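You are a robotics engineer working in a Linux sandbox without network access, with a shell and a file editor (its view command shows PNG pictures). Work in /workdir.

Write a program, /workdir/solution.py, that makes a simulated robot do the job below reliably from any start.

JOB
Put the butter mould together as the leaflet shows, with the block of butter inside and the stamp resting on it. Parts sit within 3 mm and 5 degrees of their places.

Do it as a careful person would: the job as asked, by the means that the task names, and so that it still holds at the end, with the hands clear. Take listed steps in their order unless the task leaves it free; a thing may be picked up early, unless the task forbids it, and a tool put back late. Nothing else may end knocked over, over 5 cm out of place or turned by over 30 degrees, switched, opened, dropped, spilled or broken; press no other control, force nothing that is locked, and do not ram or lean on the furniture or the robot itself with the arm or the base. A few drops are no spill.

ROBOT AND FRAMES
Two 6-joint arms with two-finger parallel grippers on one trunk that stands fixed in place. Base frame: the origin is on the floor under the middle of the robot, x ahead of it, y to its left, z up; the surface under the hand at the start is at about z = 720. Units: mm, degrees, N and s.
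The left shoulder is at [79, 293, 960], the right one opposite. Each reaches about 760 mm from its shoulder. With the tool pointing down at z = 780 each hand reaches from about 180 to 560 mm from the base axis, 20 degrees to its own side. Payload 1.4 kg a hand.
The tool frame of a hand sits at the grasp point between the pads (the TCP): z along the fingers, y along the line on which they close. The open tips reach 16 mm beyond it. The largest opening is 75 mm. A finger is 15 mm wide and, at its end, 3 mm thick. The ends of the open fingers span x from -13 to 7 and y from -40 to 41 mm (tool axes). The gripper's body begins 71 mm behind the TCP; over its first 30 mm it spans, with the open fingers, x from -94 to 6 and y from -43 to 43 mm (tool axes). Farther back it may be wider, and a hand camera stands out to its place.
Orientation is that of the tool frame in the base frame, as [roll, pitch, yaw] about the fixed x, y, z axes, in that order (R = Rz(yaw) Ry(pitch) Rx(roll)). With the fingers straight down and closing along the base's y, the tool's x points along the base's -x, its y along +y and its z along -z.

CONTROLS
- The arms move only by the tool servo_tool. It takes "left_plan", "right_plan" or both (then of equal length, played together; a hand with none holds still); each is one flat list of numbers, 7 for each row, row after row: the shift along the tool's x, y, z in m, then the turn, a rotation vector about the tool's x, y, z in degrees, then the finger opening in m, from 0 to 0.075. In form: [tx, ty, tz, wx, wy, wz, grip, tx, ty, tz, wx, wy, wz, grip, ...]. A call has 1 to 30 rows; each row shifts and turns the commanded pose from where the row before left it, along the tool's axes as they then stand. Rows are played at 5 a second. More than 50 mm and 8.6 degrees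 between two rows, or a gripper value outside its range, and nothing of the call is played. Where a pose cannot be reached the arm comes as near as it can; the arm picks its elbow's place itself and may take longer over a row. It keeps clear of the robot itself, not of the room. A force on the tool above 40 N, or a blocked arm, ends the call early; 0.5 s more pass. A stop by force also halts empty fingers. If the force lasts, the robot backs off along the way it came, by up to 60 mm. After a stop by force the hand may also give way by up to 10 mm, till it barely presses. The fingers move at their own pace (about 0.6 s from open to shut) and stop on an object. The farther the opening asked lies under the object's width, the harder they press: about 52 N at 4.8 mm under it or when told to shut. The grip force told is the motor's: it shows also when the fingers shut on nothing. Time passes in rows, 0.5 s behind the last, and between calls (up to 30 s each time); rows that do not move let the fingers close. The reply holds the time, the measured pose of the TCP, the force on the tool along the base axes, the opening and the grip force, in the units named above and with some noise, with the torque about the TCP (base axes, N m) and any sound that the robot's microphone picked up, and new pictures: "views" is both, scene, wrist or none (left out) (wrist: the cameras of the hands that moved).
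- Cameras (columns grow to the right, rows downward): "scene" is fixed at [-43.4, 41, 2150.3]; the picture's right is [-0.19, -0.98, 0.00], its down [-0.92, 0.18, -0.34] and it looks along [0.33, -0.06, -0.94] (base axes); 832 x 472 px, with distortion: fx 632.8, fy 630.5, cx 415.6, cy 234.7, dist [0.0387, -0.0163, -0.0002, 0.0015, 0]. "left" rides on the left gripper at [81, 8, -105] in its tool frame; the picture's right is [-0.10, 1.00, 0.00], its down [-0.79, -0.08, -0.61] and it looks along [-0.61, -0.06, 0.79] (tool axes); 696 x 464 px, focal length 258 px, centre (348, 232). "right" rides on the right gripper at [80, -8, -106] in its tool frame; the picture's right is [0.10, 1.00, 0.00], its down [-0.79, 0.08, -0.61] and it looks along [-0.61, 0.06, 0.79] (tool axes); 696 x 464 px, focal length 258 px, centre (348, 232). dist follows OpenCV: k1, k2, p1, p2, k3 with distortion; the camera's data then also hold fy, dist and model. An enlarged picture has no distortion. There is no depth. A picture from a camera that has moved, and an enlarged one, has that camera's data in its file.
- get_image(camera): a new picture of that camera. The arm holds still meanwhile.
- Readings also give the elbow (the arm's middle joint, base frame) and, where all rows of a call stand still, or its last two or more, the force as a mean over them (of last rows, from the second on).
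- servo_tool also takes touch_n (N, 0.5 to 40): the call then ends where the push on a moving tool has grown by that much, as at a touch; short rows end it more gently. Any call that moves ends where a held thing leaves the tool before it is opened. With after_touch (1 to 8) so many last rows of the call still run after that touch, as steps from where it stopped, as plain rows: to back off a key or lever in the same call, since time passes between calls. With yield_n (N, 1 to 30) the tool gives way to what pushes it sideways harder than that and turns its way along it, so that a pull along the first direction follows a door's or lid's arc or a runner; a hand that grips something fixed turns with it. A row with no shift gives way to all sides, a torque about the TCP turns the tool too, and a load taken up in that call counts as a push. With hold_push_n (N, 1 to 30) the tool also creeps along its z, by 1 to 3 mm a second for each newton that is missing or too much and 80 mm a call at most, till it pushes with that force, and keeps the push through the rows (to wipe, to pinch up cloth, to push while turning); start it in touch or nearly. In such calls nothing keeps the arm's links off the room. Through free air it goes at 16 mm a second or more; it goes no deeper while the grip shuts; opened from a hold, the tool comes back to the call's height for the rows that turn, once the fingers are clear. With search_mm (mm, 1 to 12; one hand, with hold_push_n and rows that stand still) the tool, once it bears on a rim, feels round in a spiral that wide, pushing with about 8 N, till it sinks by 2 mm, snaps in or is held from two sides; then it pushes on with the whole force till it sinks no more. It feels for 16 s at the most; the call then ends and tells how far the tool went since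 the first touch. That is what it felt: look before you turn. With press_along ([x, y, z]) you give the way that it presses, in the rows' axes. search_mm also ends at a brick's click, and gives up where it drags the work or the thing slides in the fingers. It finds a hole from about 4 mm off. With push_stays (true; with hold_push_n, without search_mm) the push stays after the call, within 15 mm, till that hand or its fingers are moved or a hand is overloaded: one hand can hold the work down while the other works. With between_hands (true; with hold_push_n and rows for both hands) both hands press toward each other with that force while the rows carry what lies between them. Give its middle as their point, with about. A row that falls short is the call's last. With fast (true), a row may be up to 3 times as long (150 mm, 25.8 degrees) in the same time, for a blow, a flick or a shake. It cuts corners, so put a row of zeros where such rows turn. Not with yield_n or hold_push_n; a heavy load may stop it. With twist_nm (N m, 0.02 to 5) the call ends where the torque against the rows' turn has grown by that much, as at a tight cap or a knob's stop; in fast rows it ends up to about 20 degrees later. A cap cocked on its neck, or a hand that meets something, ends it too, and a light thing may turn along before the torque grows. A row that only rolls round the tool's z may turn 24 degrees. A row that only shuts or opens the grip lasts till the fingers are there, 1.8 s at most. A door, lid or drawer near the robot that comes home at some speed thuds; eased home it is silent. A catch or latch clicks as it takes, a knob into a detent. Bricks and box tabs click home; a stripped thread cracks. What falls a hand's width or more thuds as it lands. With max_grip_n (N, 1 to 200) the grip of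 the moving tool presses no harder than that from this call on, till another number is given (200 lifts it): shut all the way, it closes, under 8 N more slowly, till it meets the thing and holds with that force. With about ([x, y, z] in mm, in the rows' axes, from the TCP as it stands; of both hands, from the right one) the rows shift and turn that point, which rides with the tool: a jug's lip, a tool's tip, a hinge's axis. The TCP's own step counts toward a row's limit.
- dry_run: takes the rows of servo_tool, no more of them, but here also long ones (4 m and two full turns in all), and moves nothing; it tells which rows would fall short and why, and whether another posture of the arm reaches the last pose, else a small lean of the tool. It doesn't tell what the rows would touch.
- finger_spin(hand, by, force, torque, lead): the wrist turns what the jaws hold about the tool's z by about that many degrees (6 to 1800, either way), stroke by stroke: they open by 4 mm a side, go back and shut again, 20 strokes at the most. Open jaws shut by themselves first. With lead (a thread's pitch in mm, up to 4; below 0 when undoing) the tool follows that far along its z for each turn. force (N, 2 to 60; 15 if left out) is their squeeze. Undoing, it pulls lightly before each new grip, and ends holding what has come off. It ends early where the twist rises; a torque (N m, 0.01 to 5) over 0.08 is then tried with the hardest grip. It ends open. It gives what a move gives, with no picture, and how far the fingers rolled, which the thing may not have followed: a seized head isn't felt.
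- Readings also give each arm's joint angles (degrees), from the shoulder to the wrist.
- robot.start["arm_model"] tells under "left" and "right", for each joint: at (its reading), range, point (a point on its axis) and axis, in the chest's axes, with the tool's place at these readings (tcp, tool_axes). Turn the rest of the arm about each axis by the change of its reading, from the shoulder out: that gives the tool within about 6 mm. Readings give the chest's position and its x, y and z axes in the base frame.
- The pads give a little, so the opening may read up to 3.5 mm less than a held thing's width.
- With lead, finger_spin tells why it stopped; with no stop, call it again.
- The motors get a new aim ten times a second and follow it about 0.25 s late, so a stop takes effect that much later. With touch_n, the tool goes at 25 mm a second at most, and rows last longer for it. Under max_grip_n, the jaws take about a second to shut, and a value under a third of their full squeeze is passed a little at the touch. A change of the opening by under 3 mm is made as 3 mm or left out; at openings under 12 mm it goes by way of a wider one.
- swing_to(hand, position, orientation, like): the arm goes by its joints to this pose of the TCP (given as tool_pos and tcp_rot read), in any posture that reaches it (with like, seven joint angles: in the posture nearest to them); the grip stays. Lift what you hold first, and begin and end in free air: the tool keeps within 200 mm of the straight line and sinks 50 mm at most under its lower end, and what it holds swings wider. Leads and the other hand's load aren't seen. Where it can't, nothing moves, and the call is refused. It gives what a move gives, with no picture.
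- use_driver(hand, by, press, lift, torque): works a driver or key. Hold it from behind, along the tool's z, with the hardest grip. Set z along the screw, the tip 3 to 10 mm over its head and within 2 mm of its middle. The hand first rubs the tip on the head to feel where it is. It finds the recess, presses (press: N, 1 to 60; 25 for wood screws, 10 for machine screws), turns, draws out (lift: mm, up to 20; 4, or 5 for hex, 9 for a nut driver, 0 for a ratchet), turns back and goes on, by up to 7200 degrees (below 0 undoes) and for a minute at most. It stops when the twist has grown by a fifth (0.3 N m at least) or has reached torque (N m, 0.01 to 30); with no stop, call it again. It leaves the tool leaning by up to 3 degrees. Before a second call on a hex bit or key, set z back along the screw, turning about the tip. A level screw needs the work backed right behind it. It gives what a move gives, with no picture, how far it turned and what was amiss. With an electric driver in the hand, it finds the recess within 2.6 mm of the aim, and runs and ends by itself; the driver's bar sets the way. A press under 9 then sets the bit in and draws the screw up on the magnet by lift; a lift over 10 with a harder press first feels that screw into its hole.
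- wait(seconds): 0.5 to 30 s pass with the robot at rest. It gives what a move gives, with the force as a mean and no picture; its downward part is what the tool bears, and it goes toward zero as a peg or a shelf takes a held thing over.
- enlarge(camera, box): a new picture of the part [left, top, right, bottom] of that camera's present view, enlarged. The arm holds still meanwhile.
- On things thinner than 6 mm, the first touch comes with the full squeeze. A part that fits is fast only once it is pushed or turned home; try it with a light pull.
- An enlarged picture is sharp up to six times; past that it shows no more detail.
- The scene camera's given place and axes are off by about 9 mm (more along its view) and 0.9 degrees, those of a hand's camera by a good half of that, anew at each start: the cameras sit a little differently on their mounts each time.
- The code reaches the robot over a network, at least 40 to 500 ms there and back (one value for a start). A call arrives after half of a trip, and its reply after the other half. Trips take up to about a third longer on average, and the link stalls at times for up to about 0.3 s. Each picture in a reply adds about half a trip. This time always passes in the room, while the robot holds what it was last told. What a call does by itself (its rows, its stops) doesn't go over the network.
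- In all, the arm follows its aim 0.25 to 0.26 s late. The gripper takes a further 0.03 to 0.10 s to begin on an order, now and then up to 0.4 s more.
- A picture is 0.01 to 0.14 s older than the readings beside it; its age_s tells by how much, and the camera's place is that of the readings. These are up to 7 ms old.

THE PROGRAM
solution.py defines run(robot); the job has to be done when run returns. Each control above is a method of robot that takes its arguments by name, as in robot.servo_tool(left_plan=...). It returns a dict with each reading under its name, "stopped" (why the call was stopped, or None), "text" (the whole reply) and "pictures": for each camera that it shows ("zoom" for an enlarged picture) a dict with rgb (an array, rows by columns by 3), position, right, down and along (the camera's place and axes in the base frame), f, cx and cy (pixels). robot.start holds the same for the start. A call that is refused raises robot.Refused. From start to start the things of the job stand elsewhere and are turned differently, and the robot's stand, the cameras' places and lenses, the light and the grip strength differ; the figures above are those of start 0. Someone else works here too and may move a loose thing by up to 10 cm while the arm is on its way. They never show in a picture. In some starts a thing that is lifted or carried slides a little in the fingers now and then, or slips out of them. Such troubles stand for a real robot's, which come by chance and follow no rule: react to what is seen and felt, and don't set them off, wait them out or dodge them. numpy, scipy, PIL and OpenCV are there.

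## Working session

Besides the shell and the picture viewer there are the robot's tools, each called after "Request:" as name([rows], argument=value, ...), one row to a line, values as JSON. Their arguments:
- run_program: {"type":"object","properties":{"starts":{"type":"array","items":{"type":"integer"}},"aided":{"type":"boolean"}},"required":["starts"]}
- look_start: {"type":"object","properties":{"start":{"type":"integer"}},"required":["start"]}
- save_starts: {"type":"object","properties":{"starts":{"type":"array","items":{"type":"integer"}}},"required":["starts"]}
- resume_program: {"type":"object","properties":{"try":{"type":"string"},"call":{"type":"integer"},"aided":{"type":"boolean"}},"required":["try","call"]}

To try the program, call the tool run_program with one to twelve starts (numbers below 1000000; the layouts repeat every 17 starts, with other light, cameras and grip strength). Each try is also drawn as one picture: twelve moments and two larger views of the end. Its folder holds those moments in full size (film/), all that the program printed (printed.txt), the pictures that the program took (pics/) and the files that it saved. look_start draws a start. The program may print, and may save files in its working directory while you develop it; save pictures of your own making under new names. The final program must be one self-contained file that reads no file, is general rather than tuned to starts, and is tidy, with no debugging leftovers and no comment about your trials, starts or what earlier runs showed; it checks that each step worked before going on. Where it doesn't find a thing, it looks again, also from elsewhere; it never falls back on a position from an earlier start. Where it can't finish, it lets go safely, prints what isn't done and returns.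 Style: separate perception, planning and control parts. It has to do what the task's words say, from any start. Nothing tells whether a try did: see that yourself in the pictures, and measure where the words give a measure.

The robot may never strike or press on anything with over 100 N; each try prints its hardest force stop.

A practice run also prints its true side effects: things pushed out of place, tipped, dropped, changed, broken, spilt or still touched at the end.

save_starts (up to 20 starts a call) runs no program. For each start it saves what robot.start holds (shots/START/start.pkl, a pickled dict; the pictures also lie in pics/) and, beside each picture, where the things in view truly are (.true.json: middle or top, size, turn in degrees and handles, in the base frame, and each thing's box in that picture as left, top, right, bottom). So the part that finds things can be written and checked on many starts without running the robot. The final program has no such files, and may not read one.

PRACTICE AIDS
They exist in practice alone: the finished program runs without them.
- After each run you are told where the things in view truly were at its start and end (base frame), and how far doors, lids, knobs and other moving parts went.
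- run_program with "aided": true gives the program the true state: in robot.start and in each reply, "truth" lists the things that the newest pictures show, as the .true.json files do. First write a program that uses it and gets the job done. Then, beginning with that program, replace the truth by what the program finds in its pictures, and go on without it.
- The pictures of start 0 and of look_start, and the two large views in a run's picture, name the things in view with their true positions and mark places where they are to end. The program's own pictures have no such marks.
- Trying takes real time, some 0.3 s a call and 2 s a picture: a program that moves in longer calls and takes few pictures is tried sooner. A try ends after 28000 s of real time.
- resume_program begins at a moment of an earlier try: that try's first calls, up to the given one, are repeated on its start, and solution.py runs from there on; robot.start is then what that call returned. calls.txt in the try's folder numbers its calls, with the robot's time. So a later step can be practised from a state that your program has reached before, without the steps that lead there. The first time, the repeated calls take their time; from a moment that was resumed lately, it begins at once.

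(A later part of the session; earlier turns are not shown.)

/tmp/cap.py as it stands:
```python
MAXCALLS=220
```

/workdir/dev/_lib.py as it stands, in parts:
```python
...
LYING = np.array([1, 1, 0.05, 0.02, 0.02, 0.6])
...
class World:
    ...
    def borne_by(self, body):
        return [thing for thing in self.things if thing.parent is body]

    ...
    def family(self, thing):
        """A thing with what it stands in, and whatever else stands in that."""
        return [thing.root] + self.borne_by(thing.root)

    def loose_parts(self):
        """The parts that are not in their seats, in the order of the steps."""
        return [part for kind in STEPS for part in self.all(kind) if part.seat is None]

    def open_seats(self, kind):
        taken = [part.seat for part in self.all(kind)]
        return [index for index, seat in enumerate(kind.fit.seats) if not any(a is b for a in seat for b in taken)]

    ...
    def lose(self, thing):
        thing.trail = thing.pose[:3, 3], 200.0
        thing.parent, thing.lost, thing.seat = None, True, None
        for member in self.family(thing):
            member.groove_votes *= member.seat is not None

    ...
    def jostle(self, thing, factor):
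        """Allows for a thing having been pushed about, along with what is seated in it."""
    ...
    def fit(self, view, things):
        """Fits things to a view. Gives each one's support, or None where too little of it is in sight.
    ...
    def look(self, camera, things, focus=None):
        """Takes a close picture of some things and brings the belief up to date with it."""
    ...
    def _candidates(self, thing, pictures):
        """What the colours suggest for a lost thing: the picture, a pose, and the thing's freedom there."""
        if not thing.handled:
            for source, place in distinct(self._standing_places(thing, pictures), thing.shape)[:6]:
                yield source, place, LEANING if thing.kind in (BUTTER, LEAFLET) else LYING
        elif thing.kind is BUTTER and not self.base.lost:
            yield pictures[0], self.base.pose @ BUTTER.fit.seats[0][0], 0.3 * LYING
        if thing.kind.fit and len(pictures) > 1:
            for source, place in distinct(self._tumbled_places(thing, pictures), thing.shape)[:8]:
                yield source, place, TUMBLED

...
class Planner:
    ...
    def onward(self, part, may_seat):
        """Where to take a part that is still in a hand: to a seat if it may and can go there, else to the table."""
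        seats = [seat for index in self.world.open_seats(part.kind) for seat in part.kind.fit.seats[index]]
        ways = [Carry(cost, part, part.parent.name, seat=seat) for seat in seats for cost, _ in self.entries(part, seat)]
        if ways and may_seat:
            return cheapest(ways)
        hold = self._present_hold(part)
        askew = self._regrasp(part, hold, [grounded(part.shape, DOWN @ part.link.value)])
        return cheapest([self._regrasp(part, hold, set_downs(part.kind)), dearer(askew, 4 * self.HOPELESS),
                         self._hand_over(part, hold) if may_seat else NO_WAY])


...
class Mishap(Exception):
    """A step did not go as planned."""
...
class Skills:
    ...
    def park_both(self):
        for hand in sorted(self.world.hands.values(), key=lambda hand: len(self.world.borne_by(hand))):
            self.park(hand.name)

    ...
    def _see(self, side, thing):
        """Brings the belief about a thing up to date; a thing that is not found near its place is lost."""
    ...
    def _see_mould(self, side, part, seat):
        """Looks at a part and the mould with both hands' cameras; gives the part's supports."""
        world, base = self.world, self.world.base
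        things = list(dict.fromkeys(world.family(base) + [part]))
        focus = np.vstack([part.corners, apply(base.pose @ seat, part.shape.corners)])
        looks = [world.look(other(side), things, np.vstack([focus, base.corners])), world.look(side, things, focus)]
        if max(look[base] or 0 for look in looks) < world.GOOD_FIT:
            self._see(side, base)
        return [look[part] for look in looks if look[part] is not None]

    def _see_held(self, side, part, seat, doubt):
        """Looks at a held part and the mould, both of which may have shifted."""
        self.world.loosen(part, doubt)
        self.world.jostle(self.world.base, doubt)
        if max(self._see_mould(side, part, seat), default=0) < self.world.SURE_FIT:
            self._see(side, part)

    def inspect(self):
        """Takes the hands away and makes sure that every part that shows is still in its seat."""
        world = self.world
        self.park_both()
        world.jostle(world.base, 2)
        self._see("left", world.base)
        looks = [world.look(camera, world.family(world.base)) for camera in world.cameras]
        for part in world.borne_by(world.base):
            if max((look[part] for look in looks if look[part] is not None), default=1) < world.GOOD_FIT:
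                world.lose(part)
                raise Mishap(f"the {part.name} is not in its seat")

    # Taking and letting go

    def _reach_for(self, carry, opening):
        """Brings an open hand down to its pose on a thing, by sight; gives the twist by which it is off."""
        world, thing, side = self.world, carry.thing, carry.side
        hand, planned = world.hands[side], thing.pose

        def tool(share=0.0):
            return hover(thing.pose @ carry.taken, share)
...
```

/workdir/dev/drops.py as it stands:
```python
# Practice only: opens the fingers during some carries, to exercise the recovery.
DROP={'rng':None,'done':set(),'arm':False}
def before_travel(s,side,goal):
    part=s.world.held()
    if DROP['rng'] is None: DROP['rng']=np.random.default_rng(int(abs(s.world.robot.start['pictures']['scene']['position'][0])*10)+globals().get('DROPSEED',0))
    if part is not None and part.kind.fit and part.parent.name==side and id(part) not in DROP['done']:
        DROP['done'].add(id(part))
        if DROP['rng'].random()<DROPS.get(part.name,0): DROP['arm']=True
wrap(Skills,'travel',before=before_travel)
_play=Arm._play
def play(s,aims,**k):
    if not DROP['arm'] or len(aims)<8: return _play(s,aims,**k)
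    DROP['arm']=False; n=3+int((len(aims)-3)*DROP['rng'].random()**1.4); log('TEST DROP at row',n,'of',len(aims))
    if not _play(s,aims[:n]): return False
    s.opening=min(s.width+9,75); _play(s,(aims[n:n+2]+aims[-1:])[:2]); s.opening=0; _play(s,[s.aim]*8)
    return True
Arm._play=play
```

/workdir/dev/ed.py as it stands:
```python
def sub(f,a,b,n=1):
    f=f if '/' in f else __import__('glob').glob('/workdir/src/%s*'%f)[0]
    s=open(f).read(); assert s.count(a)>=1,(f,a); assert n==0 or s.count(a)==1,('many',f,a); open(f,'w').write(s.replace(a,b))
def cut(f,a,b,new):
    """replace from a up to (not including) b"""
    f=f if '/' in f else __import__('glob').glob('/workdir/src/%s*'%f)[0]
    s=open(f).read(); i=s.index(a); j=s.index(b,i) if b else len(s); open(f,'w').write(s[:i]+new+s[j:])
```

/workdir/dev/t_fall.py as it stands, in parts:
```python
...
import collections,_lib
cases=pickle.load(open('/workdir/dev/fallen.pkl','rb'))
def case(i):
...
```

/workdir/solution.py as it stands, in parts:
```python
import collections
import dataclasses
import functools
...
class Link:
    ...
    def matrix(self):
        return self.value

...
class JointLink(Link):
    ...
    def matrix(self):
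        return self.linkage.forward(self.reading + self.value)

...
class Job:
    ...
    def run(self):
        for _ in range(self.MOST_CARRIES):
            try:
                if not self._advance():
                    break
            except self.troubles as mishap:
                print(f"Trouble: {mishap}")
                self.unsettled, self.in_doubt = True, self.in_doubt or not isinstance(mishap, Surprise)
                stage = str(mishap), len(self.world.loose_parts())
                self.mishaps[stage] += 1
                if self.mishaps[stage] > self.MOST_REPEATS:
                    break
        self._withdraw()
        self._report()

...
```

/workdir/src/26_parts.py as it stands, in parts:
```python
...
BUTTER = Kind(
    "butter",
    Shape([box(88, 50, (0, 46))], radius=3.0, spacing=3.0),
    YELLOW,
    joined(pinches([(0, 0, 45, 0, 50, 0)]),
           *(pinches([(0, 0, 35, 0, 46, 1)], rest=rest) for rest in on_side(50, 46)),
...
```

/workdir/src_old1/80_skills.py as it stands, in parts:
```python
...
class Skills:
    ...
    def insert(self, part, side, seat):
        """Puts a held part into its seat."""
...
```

```bash
cd /workdir/dev; cat > /tmp/e1.py <<'EOF'
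import sys; sys.path.insert(0,'/workdir/dev')
from ed import *
sub('80','''        if max(look[base] or 0 for look in looks) < world.GOOD_FIT:
            self._see(side, base)
        return [look[part] for look in looks if look[part] is not None]
''','''        if max(look[base] or 0 for look in looks) < world.GOOD_FIT:
            self._see(side, base)
        else:
            self._check_mould([one for one in world.borne_by(base) if one is not part], looks)
        return [look[part] for look in looks if look[part] is not None]

    def _check_mould(self, parts, looks):
        """Makes sure that some parts, as far as they show, are still in their seats. In doubt, all cameras look again."""
        world = self.world

        def unseen():
            return [part for part in parts
                    if max((look[part] for look in looks if look[part] is not None), default=1) < world.GOOD_FIT]

        if unseen() or not looks:
            world.jostle(world.base, 2)
            looks = looks + [world.look(camera, world.family(world.base)) for camera in world.cameras]
        for part in unseen():
            world.lose(part)
        if unseen():
            raise Mishap(f"the {unseen()[0].name} is not in its seat")
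''')
cut('80','''        """Takes the hands away and makes sure that every part''','''    # Taking and letting go''','''        """Takes the hands away and looks the mould over."""
        self.park_both()
        self.world.jostle(self.world.base, 2)
        self._see("left", self.world.base)
        self._check_mould(self.world.borne_by(self.world.base), [])

''')
sub('40','''        elif thing.kind is BUTTER and not self.base.lost:
            yield pictures[0], self.base.pose @ BUTTER.fit.seats[0][0], 0.3 * LYING
''','''        elif not self.base.lost:
            for index in self.open_seats(thing.kind):
                yield pictures[0], self.base.pose @ thing.kind.fit.seats[index][0], 0.3 * LYING
''')
sub('62','''        seats = [seat for index in self.world.open_seats(part.kind) for seat in part.kind.fit.seats[index]]
        ways =''','''        may_seat = may_seat and part.kind is self.world.loose_parts()[0].kind
        seats = [seat for index in self.world.open_seats(part.kind) for seat in part.kind.fit.seats[index]]
        ways =''')
EOF
python3 /tmp/e1.py; cd ..; cat src/26_parts.py | sed -n 1,199p
```

```text
# Each material's colours from full light to deep shade, where the table looks like TABLE_COLOUR, and their scatter.
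Material = collections.namedtuple("Material", "shades scatter")
TABLE_COLOUR = (160, 134, 104)
TABLE_TOP = Material(((185, 157, 124), TABLE_COLOUR, (120, 97, 70)), 3.5)
PALE_WOOD = Material(((265, 220, 165), (225, 182, 132), (180, 138, 85), (110, 78, 36)), 6)
RACK_WOOD = Material(((205, 165, 116), (159, 124, 80), (106, 76, 34), (70, 45, 10)), 5)
ORANGE_WOOD = Material(((230, 170, 116), (160, 102, 42), (115, 68, 15), (80, 44, 5)), 7)
DARK_WOOD = Material(((135, 100, 86), (105, 66, 40), (81, 45, 12), (52, 27, 4)), 7)
RED = Material(((220, 100, 90), (150, 55, 42), (80, 16, 4)), 14)
YELLOW = Material(((278, 258, 180), (235, 215, 130), (200, 180, 80), (150, 124, 44)), 10)
WHITE = Material(((290, 285, 272), (225, 215, 200), (175, 167, 155)), 7)
BROWN_INK = Material(((200, 150, 90), (140, 80, 35), (100, 35, 20)), 14)
MATERIALS = (TABLE_TOP, PALE_WOOD, RACK_WOOD, ORANGE_WOOD, DARK_WOOD, RED, YELLOW, WHITE, BROWN_INK)

Grasps = collections.namedtuple("Grasps", "tools width cost")
PITCHES = range(-60, 61, 10)
ROLL_SHARES = np.array([0, -0.5, 0.5, -1, 1])
ROLL_COSTS = 1.5 * ROLL_SHARES ** 2


def pinches(spots, roll=0.0, rest=np.eye(4)):
    """Tool poses in a part's frame, for spots (x, y, z, yaw, width, cost) where the pads meet it as it lies at `rest`.

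    A pitch leans the hand within the pads' plane. Each grasp has a row of rolls, which lean it across; the part follows
    the pads as they shut, so it is always held as by the first of the row.
    """
    rows = np.array([spot + way for spot in spots for way in itertools.product((0, 180), PITCHES)], float)
    x, y, z, yaw, width, cost, flip, pitch = rows.T
    upright, lean = inverse(rest) @ shift(x, y, z) @ turn("z", yaw + flip) @ DOWN, turn("y", pitch) @ shift(*-PAD)
    return Grasps(upright[:, None] @ turn("x", roll * ROLL_SHARES if roll else [0]) @ lean[:, None], width, cost + (pitch / 30) ** 2)


def slanted(grasps):
    """Makes each roll a grasp of its own, for a thing that stays flat on the table under a light grip."""
    return Grasps(grasps.tools.reshape(-1, 1, 4, 4), np.repeat(grasps.width, len(ROLL_SHARES)),
                  np.add.outer(grasps.cost, ROLL_COSTS).ravel())


def joined(*sets):
    return Grasps(*map(np.concatenate, zip(*sets)))


@dataclasses.dataclass(eq=False)
class Fit:
    """How a part goes into the mould. Poses are in the base's frame."""

    seats: tuple                # its places; each lists the poses that are as good as one another
    slack: tuple                # how loosely it sits there (mm, degrees)
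    rim: float                  # how far above its seat it first meets the mould
    corner: tuple               # the corner of its underside that goes in first
    entry: tuple                # rows of that corner's offset, the part's pitch, roll and yaw, and the corner's push (N);
                                # offsets and pushes count outward and upward
    press: float = 4.0          # the force that presses it home
    stride: float = 26.0        # how far it is lowered between two looks
    drop: float = 0.0           # about how far above the seat the fingers have to let go of it
    roomy: bool = False         # whether the seat is too wide to centre it


@dataclasses.dataclass(eq=False)
class Kind:
    """A sort of thing. Its frame lies in the middle of its underside, with x along its length."""

    name: str
    shape: Shape
    material: Material
    grasps: Grasps = None
    fit: Fit = None
    rests: tuple = (np.eye(4),)     # the ways in which it can lie on the table
    sway: float = 0.0               # how far it may lean across as it is let go, and still sink upright
    play: float = 24.0              # how much wider than the part the fingers open to take it
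    force: float = 200.0            # the most that they may squeeze it
    soft: bool = False              # whether it gives in the grip
    hold: tuple = (1, 0.3, 1, 0.4, 1, 0.4)      # how loosely it sits between the pads (mm, degrees)
    twins: tuple = ()               # the axes and angles of turns after which it looks almost the same
    reversible: bool = False        # whether it is the same upside down
    marks: tuple = ()               # another material, and the boxes where it shows


def frame_boxes(outer, inner, heights):
    """Four walls round a rectangular opening."""
    return ([box(outer[0], (sign * inner[1] / 2, sign * outer[1] / 2), heights) for sign in (1, -1)]
            + [box((sign * inner[0] / 2, sign * outer[0] / 2), outer[1], heights) for sign in (1, -1)])


def rack_shape(length, width, spacing, gap):
    rails = [box(length, (centre + sign * gap, centre + sign * (gap + 7)), (0, 24))
             for centre in (spacing, -spacing) for sign in (1, -1)]
    return Shape([box(length, width, (0, RACK_FLOOR))] + rails)


def both_ways(seat):
    return seat, seat @ turn("z", 180)


def on_side(width, height):
    return tuple(shift(0, -sign * height / 2, width / 2) @ turn("x", -sign * 90) for sign in (1, -1))


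def on_end(length, height):
    return tuple(shift(-sign * height / 2, 0, length / 2) @ turn("y", sign * 90) for sign in (1, -1))


RACK_FLOOR, SLOT_FLOOR, BASE_TOP = 8.0, 12.0, 22.0
STAMP_ON_SIDE = both_ways(shift(0, -20, 27.7) @ turn("x", -105))

BASE = Kind(
    "base",
    Shape([box(230, 140, (0, SLOT_FLOOR)), box(230, 54, (0, BASE_TOP))] + frame_boxes((230, 140), (161, 80), (0, BASE_TOP))),
    PALE_WOOD,
    pinches([(x, y, 25, 0, width, (x / 50) ** 2 + abs(y) / 30) for x in (-60, -30, 0, 30, 60)
             for y, width in ((0, 54), (55, 30), (-55, 30))]),
    play=9.0)
SIDE_BOARD = Kind(
    "side board",
    Shape([box(131.6, (-1, 6), (0, 70)), box(93, 12, (0, 70))]
          + [box((sign * 57.5, sign * end), 12, (0, height)) for sign in (1, -1) for end, height in ((65.8, 70), (80, 54))]),
    ORANGE_WOOD,
    joined(pinches([(sign * x, 0, z, 0, 12, (x / 45) ** 2) for x, z in ((20, 55), (36, 55), (55, 55), (68, 44))
                    for sign in (1, -1)] + [(0, 0, 55, 0, 12, 0)], 6),
           *(pinches([(x, apply(rest, (0, 0, width / 2))[1], z, 0, width, (x / 55) ** 2 + (z - 11) / 4) for z in (11, 16)
                      for x, width in ((-78, 54), (-48, 70), (0, 70), (48, 70), (78, 54))], 10, rest) for rest in on_side(12, 70))),
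    Fit(seats=tuple((turn("z", yaw) @ shift(0, 33.5, SLOT_FLOOR),) for yaw in (0, 180)),
        slack=(0.35, 0.35, 0.15, 1.0, 0.1, 0.15), rim=10.0, corner=(80, 6),
        entry=(((-6, -3.5, 6), (4, 11, 0), (0, 0, 0)),
               ((-6, 0, 5.5), (4, 11, 0), (0, 3, -1.2)),
               ((-5, 0, 2), (4, 3, 0), (0, 1.5, -3)),
               ((0, 0, 1), (4, 0, 0), (3.5, 0, -1.5)),
               ((0, 0, 0), (0, 0, 0), (0, 0, -5)))),
    rests=(np.eye(4), *on_side(12, 70), *on_end(160, 54)), twins=(("x", 180), ("y", 180), ("z", 180)))
END_BOARD = Kind(
    "end board",
    Shape([box(64, 10, (0, 60))], spacing=3.0),
    DARK_WOOD,
    joined(pinches([(x, 0, z, 0, 10, (x / 12) ** 2 + (z - 46) / 8) for x in (-8, -4, 0, 4, 8) for z in (46, 53)], 6),
           *(pinches([(0, 0, z, yaw, width, (z - 10) / 4) for yaw, width in ((90, 64), (0, 60)) for z in (10, 15.5)], 10, rest)
             for rest in on_side(10, 60))),
    Fit(seats=tuple(both_ways(shift(x, 0, BASE_TOP) @ turn("z", 90)) for x in (52, -52)),
        slack=(0.5, 0.5, 0.15, 0.4, 0.2, 0.4), rim=60.0, corner=(32, 5),
        entry=(((-1.3, -3, 56), (8, 12, 0), (0, 0, 0)),
               ((0, 0, 56), (8, 12, 0), (0, 2.5, -1.2)),
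               ((0.5, 0, 55), (8, 3, 0), (0, 1.2, -1.5)),
               ((1, 0, 53), (4, 0, 0), (0, 0, -1)),
               ((1, 0, 53), (1, 0, 3), (0, 0, -1)),
               ((1, 0, 53), (1, 0, -3), (0, 0, -1)),
               ((-1, 0, 50), (0, 0, 3), (0, 0, -1)),
               ((0, 0, 48), (0, 0, 0), (0, 0, -1)))),
    rests=(np.eye(4), *on_side(10, 60), *on_end(64, 60)), twins=(("y", 90),), reversible=True)
HOOP = Kind(
    "hoop",
    Shape(frame_boxes((158, 104), (134.5, 80.5), (0, 16))),
    RED,
    pinches([(x, y, z, 90, 11.75, (y / 12) ** 2 + (z - 14) / 4) for x in (73.1, -73.1) for y in (-8, 0, 8) for z in (14, 17)]
            + [(x, y, 14, 0, 11.75, abs(x) / 40) for x in (-40, 0, 40) for y in (46.1, -46.1)], 14),
    Fit(seats=(both_ways(shift(z=SLOT_FLOOR + 54)),), slack=(1.0, 0.7, 0.2, 0.2, 0.2, 0.4), rim=16.0, corner=(67.25, 40.25),
        entry=(((3, 3.5, 11), (2, 5, 0), (0, 0, 0)),
               ((-1, -0.5, 10), (2, 5, 0), (-2, -2.5, -0.7)),
               ((-1, -0.5, 8), (1, 3, 1.2), (-1, -2, -2)),
               ((-1, -0.5, 8), (1, 3, -1.2), (-1, -2, -2)),
               ((0, 0, 2), (0, 0, 0), (0, 0, -3)))),
    play=18.0, reversible=True)
BUTTER = Kind(
    "butter",
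    Shape([box(88, 50, (0, 46))], radius=3.0, spacing=3.0),
    YELLOW,
    joined(pinches([(0, 0, 45, 0, 50, 0)]),
           *(pinches([(0, 0, 35, 0, 46, 1)], rest=rest) for rest in on_side(50, 46)),
           *(pinches([(0, 0, 70, 0, 50, 2), (0, 0, 70, 90, 46, 2)], rest=rest) for rest in on_end(88, 46))),
    Fit(seats=(both_ways(shift(z=BASE_TOP)),), slack=(1.8, 1.5, 0.5, 0.5, 0.5, 1.5), rim=60.0, corner=(0, 0),
        entry=(((0, 0, 58), (0, 0, 0), (0, 0, 0)),
               ((0, 0, 51), (0, 0, 0), (0, 0, 0))), press=0.0, stride=12.0, drop=28.0, roomy=True),
    rests=(np.eye(4), *on_side(50, 46), *on_end(88, 46)), play=25.0, soft=True,
    hold=(1.2, 0.3, 1.2, 0.5, 3, 0.5), twins=(("x", 90),), reversible=True)
STAMP = Kind(
    "stamp",
    Shape([box(91, 52, (0, 10))], bulk=[box(24, 24, (10, 58)), box(16, 30, (10, 58)), box(30, 16, (10, 58))], spacing=3.0),
    PALE_WOOD,
    joined(pinches([(0, 0, 48, yaw, 30, 0) for yaw in range(0, 180, 15)]),
           *(pinches([(*apply(rest, (0, 0, 46)), 90, 30, 1)], rest=rest) for rest in STAMP_ON_SIDE)),
    Fit(seats=(both_ways(shift(z=BASE_TOP + 46)),), slack=(1.0, 1.0, 0.8, 0.6, 0.6, 1.0), rim=14.0, corner=(45.5, 26),
        entry=(((-2, -2, 10), (3, 5, 0), (0, 0, 0)),
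               ((1, 1, 9), (3, 5, 0), (1.5, 1.5, -0.5)),
               ((0.5, 0.5, 6), (0, 0, 0), (0.5, 0.5, -0.5)),
               ((0, 0, 1), (0, 0, 0), (0, 0, -0.5))), press=1.5, roomy=True),
    rests=(np.eye(4), *STAMP_ON_SIDE), sway=25.0, play=28.0, hold=(1, 0.3, 1, 0.4, 1, 1),
    marks=(DARK_WOOD, [box(20, 20, (26, 56))]))
LONG_RACK = Kind("long rack", rack_shape(130, 124, 40, 7), RACK_WOOD,
                 slanted(pinches([(x, y, 23.5, 0, 28, (x / 50) ** 2) for x in (-45, -22, 0, 22, 45) for y in (40, -40)], 9)),
                 play=20.0, force=15.0)
SHORT_RACK = Kind("short rack", rack_shape(80, 104, 30, 6), RACK_WOOD,
                  slanted(pinches([(x, y, 23.5, 0, 26, (x / 30) ** 2) for x in (-22, 0, 22) for y in (30, -30)], 9)),
                  play=20.0, force=15.0)
SLAB = Kind("slab", Shape([box(140, 100, (0, 10))]), WHITE)
LEAFLET = Kind("leaflet", Shape([box(420, (0, 2), (0, 305))], bulk=[box(400, (4, 110), (80, 140))], spacing=8.0), WHITE,
               rests=(turn("x", -30),),
               marks=(BROWN_INK, [box((x - 24, x + 24), (0, 1), (z - 12, z + 12))
                                  for x, z in ((-151, 192), (-51, 202), (50, 78), (152, 66))]))

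RACKS = {LONG_RACK: (SIDE_BOARD, 40), SHORT_RACK: (END_BOARD, 30)}
STEPS = (SIDE_BOARD, END_BOARD, HOOP, BUTTER, STAMP)
```

```bash
cd /workdir; cat dev/build.py; grep -n "^# ---" -A1 src/*.py | grep -v "\-\-\-\-" | grep "#"; cat src/70_arm.py src/60_routes.py src/25_room.py
```

```text
"""python3 dev/build.py [test.py] -> solution.py"""
import glob,sys
parts=[open(f).read().strip('\n') for f in sorted(glob.glob('/workdir/src/*.py'))]+[open(f).read().strip('\n') for f in sys.argv[1:]]
open('/workdir/solution.py','w').write('\n\n\n'.join(parts)+'\n')
src/10_geometry.py-2-# Geometry
src/20_shape.py-2-# Models of the robot and of the parts
src/30_fit.py-2-# Perception
src/60_routes.py-2-# Planning
src/70_arm.py-2-# Control
src/90_job.py-2-# The job
# ----------------------------------------------------------------------------
# Control
# ----------------------------------------------------------------------------

class Drag:
    """How far an arm's joints rest from their aims: each droops, and trails by its friction. Both are learnt."""

    USUAL_FRICTION = np.array([0.32, 1.55, 0.9, 0.8, 0.7, 0.7])
    SCATTER = np.array([0.08, 0.15, 0.25, 0.3, 0.12, 0.12])
    SAG = np.array([0.1, 0.25, 0.3, 0.7, 0.7, 0.4])

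    def __init__(self):
        self.state = np.c_[np.zeros(6), self.USUAL_FRICTION]
        self.covariance = np.c_[self.SAG, 0.25 * self.USUAL_FRICTION][:, None] ** 2 * np.eye(2)

    @staticmethod
    def _terms(joints, direction):
        """What droop and friction count for; the shoulder's friction grows as the arm leans out."""
        load = np.array([1, 0.75 + 0.65 * math.sin(math.radians(joints[1])), 1, 1, 1, 1])
        return np.c_[np.ones(6), direction * load]

    def aim(self, joints, direction=0):
        """The aims that bring the joints to some angles, if they get there moving in these directions."""
        return joints + (self.state * self._terms(joints, direction)).sum(axis=1)

    def doubt(self, amount):
        """Allows for a change of posture or load."""
        self.covariance += (amount * np.c_[self.SAG, 0.1 * self.USUAL_FRICTION])[:, None] ** 2 * np.eye(2)

    def learn(self, joints, direction, aim, roughness):
        """Takes in where the joints came to rest for some aims; direction 0 tells nothing."""
        terms = self._terms(joints, direction) * (direction != 0)[:, None]
        shared = (self.covariance @ terms[..., None])[..., 0]
        gain = shared / ((terms * shared).sum(axis=1) + (roughness * self.SCATTER) ** 2)[:, None]
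        self.state = self.state + gain * np.clip(aim - self.aim(joints, direction), -2, 2)[:, None]
        self.covariance = self.covariance - gain[..., None] * shared[:, None]


class Arm:
    """Drives one arm by its joints, leading each by as much as it drags."""

    LEAST_STEP = np.array([0.06, 0.12, 0.15, 0.15, 0.12, 0.15])

    def __init__(self, robot, side):
        self.robot, self.side, self.linkage, self.drag = robot, side, Linkage(side), Drag()
        self.read(robot.start)
        self.aim, self.direction, self.adrift, self.opening = self.joints.copy(), np.zeros(6), True, FULL_OPENING

    def read(self, reply):
        """Takes the readings of a reply; the tool's pose sharpens the rounded joint angles."""
        joints = np.delete(reply[f"{self.side}_joint angles"], 2)
        rotation = Rotation.from_euler("xyz", reply[f"{self.side}_tcp_rot"], degrees=True).as_matrix()
        miss = to_twist(inverse(self.linkage.forward(joints)) @ pose(rotation, reply[f"{self.side}_tool_pos"]))
        weights = np.array([0.3, 0.3, 0.3, 1, 1, 1])
        system = np.vstack([self.linkage.jacobian(joints) * weights[:, None], np.eye(6)])
        self.joints = joints + np.linalg.lstsq(system, np.r_[miss * weights, np.zeros(6)], rcond=None)[0]
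        self.width, self.squeeze, self.reply = reply[f"{self.side}_grip_width"], reply[f"{self.side}_grasp_force"], reply

    def _steps(self, start, end, speed):
        """Aims from `start` to `end`, a row apart."""
        count = 1
        while True:
            aims = np.linspace(start, end, count + 1)
            tools = self.linkage.forward(aims)
            longest = max((np.array(list(map(offset, tools, tools[1:]))) / (speed, 7.5)).max(),
                          np.abs(end - start).max() / count / max(0.2 * speed, 1.0))
            if longest <= 1:
                return list(aims[1:])
            count = max(count + 1, math.ceil(count * longest))

    def _play(self, aims, **options):
        """Sends the aims as rows; tells whether all of them were played."""
        for first in range(0, len(aims), 30):
            batch = aims[first:first + 30]
            tools = self.linkage.forward([self.aim] + batch)
            rows = [np.r_[to_twist(step) * (1e-3, 1e-3, 1e-3, 1, 1, 1), self.opening * 1e-3]
                    for step in inverse(tools[:-1]) @ tools[1:]]
            self.read(self.robot.servo_tool(**{f"{self.side}_plan": np.ravel(rows).tolist()}, **options))
            self.aim = batch[-1]
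            if self.reply["stopped"] or any("out of reach" in key for key in self.reply):
                self.aim, self.direction, self.adrift = self.drag.aim(self.joints), np.zeros(6), True
                self.drag.doubt(3)
                return False
        return True

    def follow(self, path, speed=30.0, free=True):
        """Moves through joint targets at `speed` mm a row. A move through free air teaches how the joints drag."""
        aims, here, moved, direction = [self.aim], self.joints, np.zeros(6), self.direction
        for target in np.clip(path, self.linkage.LOW + 1, self.linkage.HIGH - 1.5):
            moving = np.abs(target - here) > self.LEAST_STEP
            moved = np.where(moving, np.where(moved * (target - here) > 0, moved, 0) + target - here, moved)
            turning, direction = moving & (np.sign(moved) != direction), np.where(moving, np.sign(moved), direction)
            if turning.any():
                aims += self._steps(aims[-1], np.where(turning, self.drag.aim(here, 0.7 * direction), aims[-1]), 45)
            still = np.clip(aims[-1], self.drag.aim(here, -1), self.drag.aim(here, 1))
            aims += self._steps(aims[-1], np.where(moving, self.drag.aim(target, direction), still), speed)
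            here = np.where(moving, target, here)
        self.drag.doubt(0.08 + 0.02 * np.abs(here - self.joints).max())
        start, self.direction, done = self.joints, direction, self._play(aims[1:] + aims[-1:])
        if done and free:
            stirred, short = direction * (self.joints - start) > 0.05, direction * (here - self.joints) > 0
            telling = (np.abs(moved) > 2 * self.LEAST_STEP) & (stirred | short)
            self.drag.learn(self.joints, direction * telling, self.aim, 1 + (speed / 15) ** 2)
        return done

    def relax(self):
        """Stops pushing against whatever the tool bears on."""
        self.direction = np.zeros(6)
        return self._play(self._steps(self.aim, self.drag.aim(self.joints), 6))

    def anchor(self):
        """Sends the aim as an absolute pose; at the start and after a stop the robot's own may differ from it."""
        tool = self.linkage.forward(self.aim)
        angles = Rotation.from_matrix(tool[:3, :3]).as_euler("xyz", degrees=True)
        self.read(self.robot.swing_to(hand=self.side, position=tool[:3, 3].tolist(), orientation=angles.tolist(),
                                      like=np.insert(self.aim, 2, 0).tolist()))
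        self.adrift, self.direction, self.drag = False, np.zeros(6), Drag()

    def grip(self, opening, force):
        """Sets the fingers, and waits until they have come to rest."""
        self.opening = opening
        self.drag.doubt(0.7)
        for _ in range(4):
            before = self.width
            self._play([self.aim] * 3, max_grip_n=force)
            if abs(self.width - opening) < 1.5 or abs(self.width - before) < 1.0:
                return
# ----------------------------------------------------------------------------
# Planning
# ----------------------------------------------------------------------------

# An idle arm waits at its post, from where its camera watches the work. From the lookouts it searches.
POST = np.array([-33.5, 6, 97.5, 78, 65, -31.5])
LOOKOUTS = np.array([(10, 15, 92, 70, 90, 0), (45, 15, 92, 70, 90, 0), (25, 40, 55, 60, 90, 0), (-15, 15, 92, 70, 90, 0.0)])


def other(side):
    return "left" if side == "right" else "right"


class Router:
    """Finds ways for an arm through the room. It works in true joint angles and moves nothing."""

    def __init__(self, world):
        self.world = world

    def within_reach(self, side, tools, spare=2.0):
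        """The joint angles for some tool poses, or the nearest that the arm can take."""
        linkage = self.world.hands[side].linkage
        return np.clip(linkage.inverse(tools, spare), linkage.LOW, linkage.HIGH)

    def _with_load(self, side, tools, balls):
        """Adds the balls that fill a hand's load."""
        loads = [placed_balls(tools @ load.link.value, load.shape.balls) for load in self.world.borne_by(self.world.hands[side])]
        return np.concatenate([balls] + loads, axis=-2)

    def _balls(self, side, tools):
        return self._with_load(side, tools, hand_balls(tools, self.world.hands[side].width))

    def gaps(self, side, joints):
        """The room round an arm and its load in some postures."""
        hand = self.world.hands[side]
        tools = hand.linkage.forward(joints)
        whole = self._with_load(side, tools, arm_balls(hand.linkage, joints, hand.width))
        return np.min([clearance(self._balls(side, tools), [TRUNK_SOLID]),
                       clearance(whole, self.world.hands[other(side)].solids(), 85) - 25,
                       clearance(whole, [TABLE_SOLID] + self.world.solids(self.world.borne_by(hand)))], axis=0)

    def _is_clear(self, side, path, distance):
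        """Whether a path keeps a distance; it may begin and end close to things."""
        joints = np.vstack([np.linspace(a, b, 2 + int(np.abs(b - a).max() / 2)) for a, b in zip(path, path[1:])])
        gaps, points = self.gaps(side, joints), self.world.hands[side].linkage.forward(joints)[:, :3, 3]
        needed = [gaps[end] - 2 + 0.25 * np.linalg.norm(points - points[end], axis=1) for end in (0, -1)]
        return bool((gaps >= np.minimum(np.minimum(*needed), distance)).all())

    def _arches(self, side, ends):
        """Pairs of postures over two poses of the tool, from low to high."""
        balls = self._balls(side, ends)
        lowest = (balls[..., 2] - balls[..., 3]).min(axis=1) - TABLE
        return [list(self.within_reach(side, shift(z=np.maximum(height - lowest, 0)) @ ends, 8.0))
                for height in (90, 115, 145, 190, 250)]

    def route(self, side, goal):
        """Joint targets that lead to `goal` over everything on the table, or None. The hand may have to back off first."""
        hand, rng = self.world.hands[side], self.world.rng
        if self.gaps(side, goal) < 2:
            return None
        ends = hand.linkage.forward([hand.joints, goal])
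        backed = ends @ shift(z=(-40, 0))
        detours = self._arches(side, ends) + [[self.within_reach(side, backed[0])] + vias for vias in self._arches(side, backed)]
        for pick in rng.integers(1, len(detours), 40):
            *first, last = detours[pick]
            middle = (first[-1] + last) / 2 + rng.normal(size=6) * (10, 15, 20, 20, 20, 10)
            detours.append(first + [np.clip(middle, hand.linkage.LOW + 3, hand.linkage.HIGH - 3), last])
        return next((vias + [goal] for distance in (25, 10) for vias in detours
                     if self._is_clear(side, [hand.joints] + vias + [goal], distance)), None)
TABLE_SOLID = (np.eye(4), np.array([box(4000, 4000, (0, TABLE))]))
TRUNK_SOLID = (np.eye(4), np.array([box((-250, 160), 870, (0, 855)), box((-250, 80), 330, (0, 1500)),
                                    box((-20, 120), (240, 360), (0, 1010)), box((-20, 120), (-360, -240), (0, 1010))]))


def placed_balls(frames, balls):
    centres = apply(frames, balls[..., :3])
    return np.concatenate([centres, np.broadcast_to(balls[..., 3:], centres.shape[:-1] + (1,))], axis=-1)


def hand_balls(tools, openings):
    apart = np.multiply.outer(np.multiply.outer(openings, HAND_BALL_SIDES / 2), (0, 1, 0, 0))
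    return placed_balls(tools, HAND_BALLS + apart)


def arm_balls(linkage, joints, opening):
    *links, _, tools = linkage.frames(joints)
    return np.concatenate([hand_balls(tools, opening)] + [placed_balls(*pair) for pair in zip(links, LINK_BALLS)], axis=-2)


def clearance(balls, solids, enough=60.0):
    """For each set of balls, the gap to the nearest solid. A solid is a pose and its boxes."""
    flat = balls.reshape(-1, 4)
    gaps = np.full(len(flat), enough)
    for frame, boxes in solids:
        local = apply(inverse(frame), flat[:, :3])
        beyond = np.maximum(boxes[:, 0].min(axis=0) - local, local - boxes[:, 1].max(axis=0)).max(axis=1)
        near = np.flatnonzero(beyond - flat[:, 3] < gaps)
        gaps[near] = np.minimum(gaps[near], box_distance(boxes, local[near]) - flat[near, 3])
    return gaps.reshape(balls.shape[:-1]).min(axis=-1, initial=enough)grep: warning: stray \ before -
grep: warning: stray \ before -
grep: warning: stray \ before -
```

```bash
cd /workdir; cat > /tmp/e2.py <<'EOF'
import sys; sys.path.insert(0,'/workdir/dev')
from ed import *
sub('00','import collections\n','''"""Puts the butter mould together in the leaflet's order: side boards, end boards, hoop, butter, stamp.

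Perception finds the things by their colours and fits their edges to the pictures. One estimate holds the things, the
cameras and the errors of the arms' joints together, so a hand is placed by what is seen and not by its readings.
Planning chooses the next carry, the hand, the grasp and the way there. Control drives the arms and checks each step.
When a step goes wrong, the job looks again and plans anew. Units are mm, degrees and N; a pose is a 4 x 4 matrix.
"""

import collections
''')
sub('90','''                print(f"Trouble: {mishap}")
                self.unsettled''','''                print(f"Planning anew: {mishap}")
                self.unsettled''')
sub('90','''                print(f"Trouble: {mishap}")''','''                print(f"While withdrawing: {mishap}")''')
EOF
python3 /tmp/e2.py; printf 'MAXCALLS=800\nDROPS={"side board":0.5,"end board":0.5,"hoop":0.5,"butter":0.6,"stamp":0.6}\nDROPSEED=7\nJob.MOST_REPEATS=3\n' > /tmp/cap.py; python3 dev/build.py dev/harness.py dev/drops.py /tmp/cap.py; python3 -m pyflakes solution.py 2>/dev/null | head
```

```text
(no output)
```

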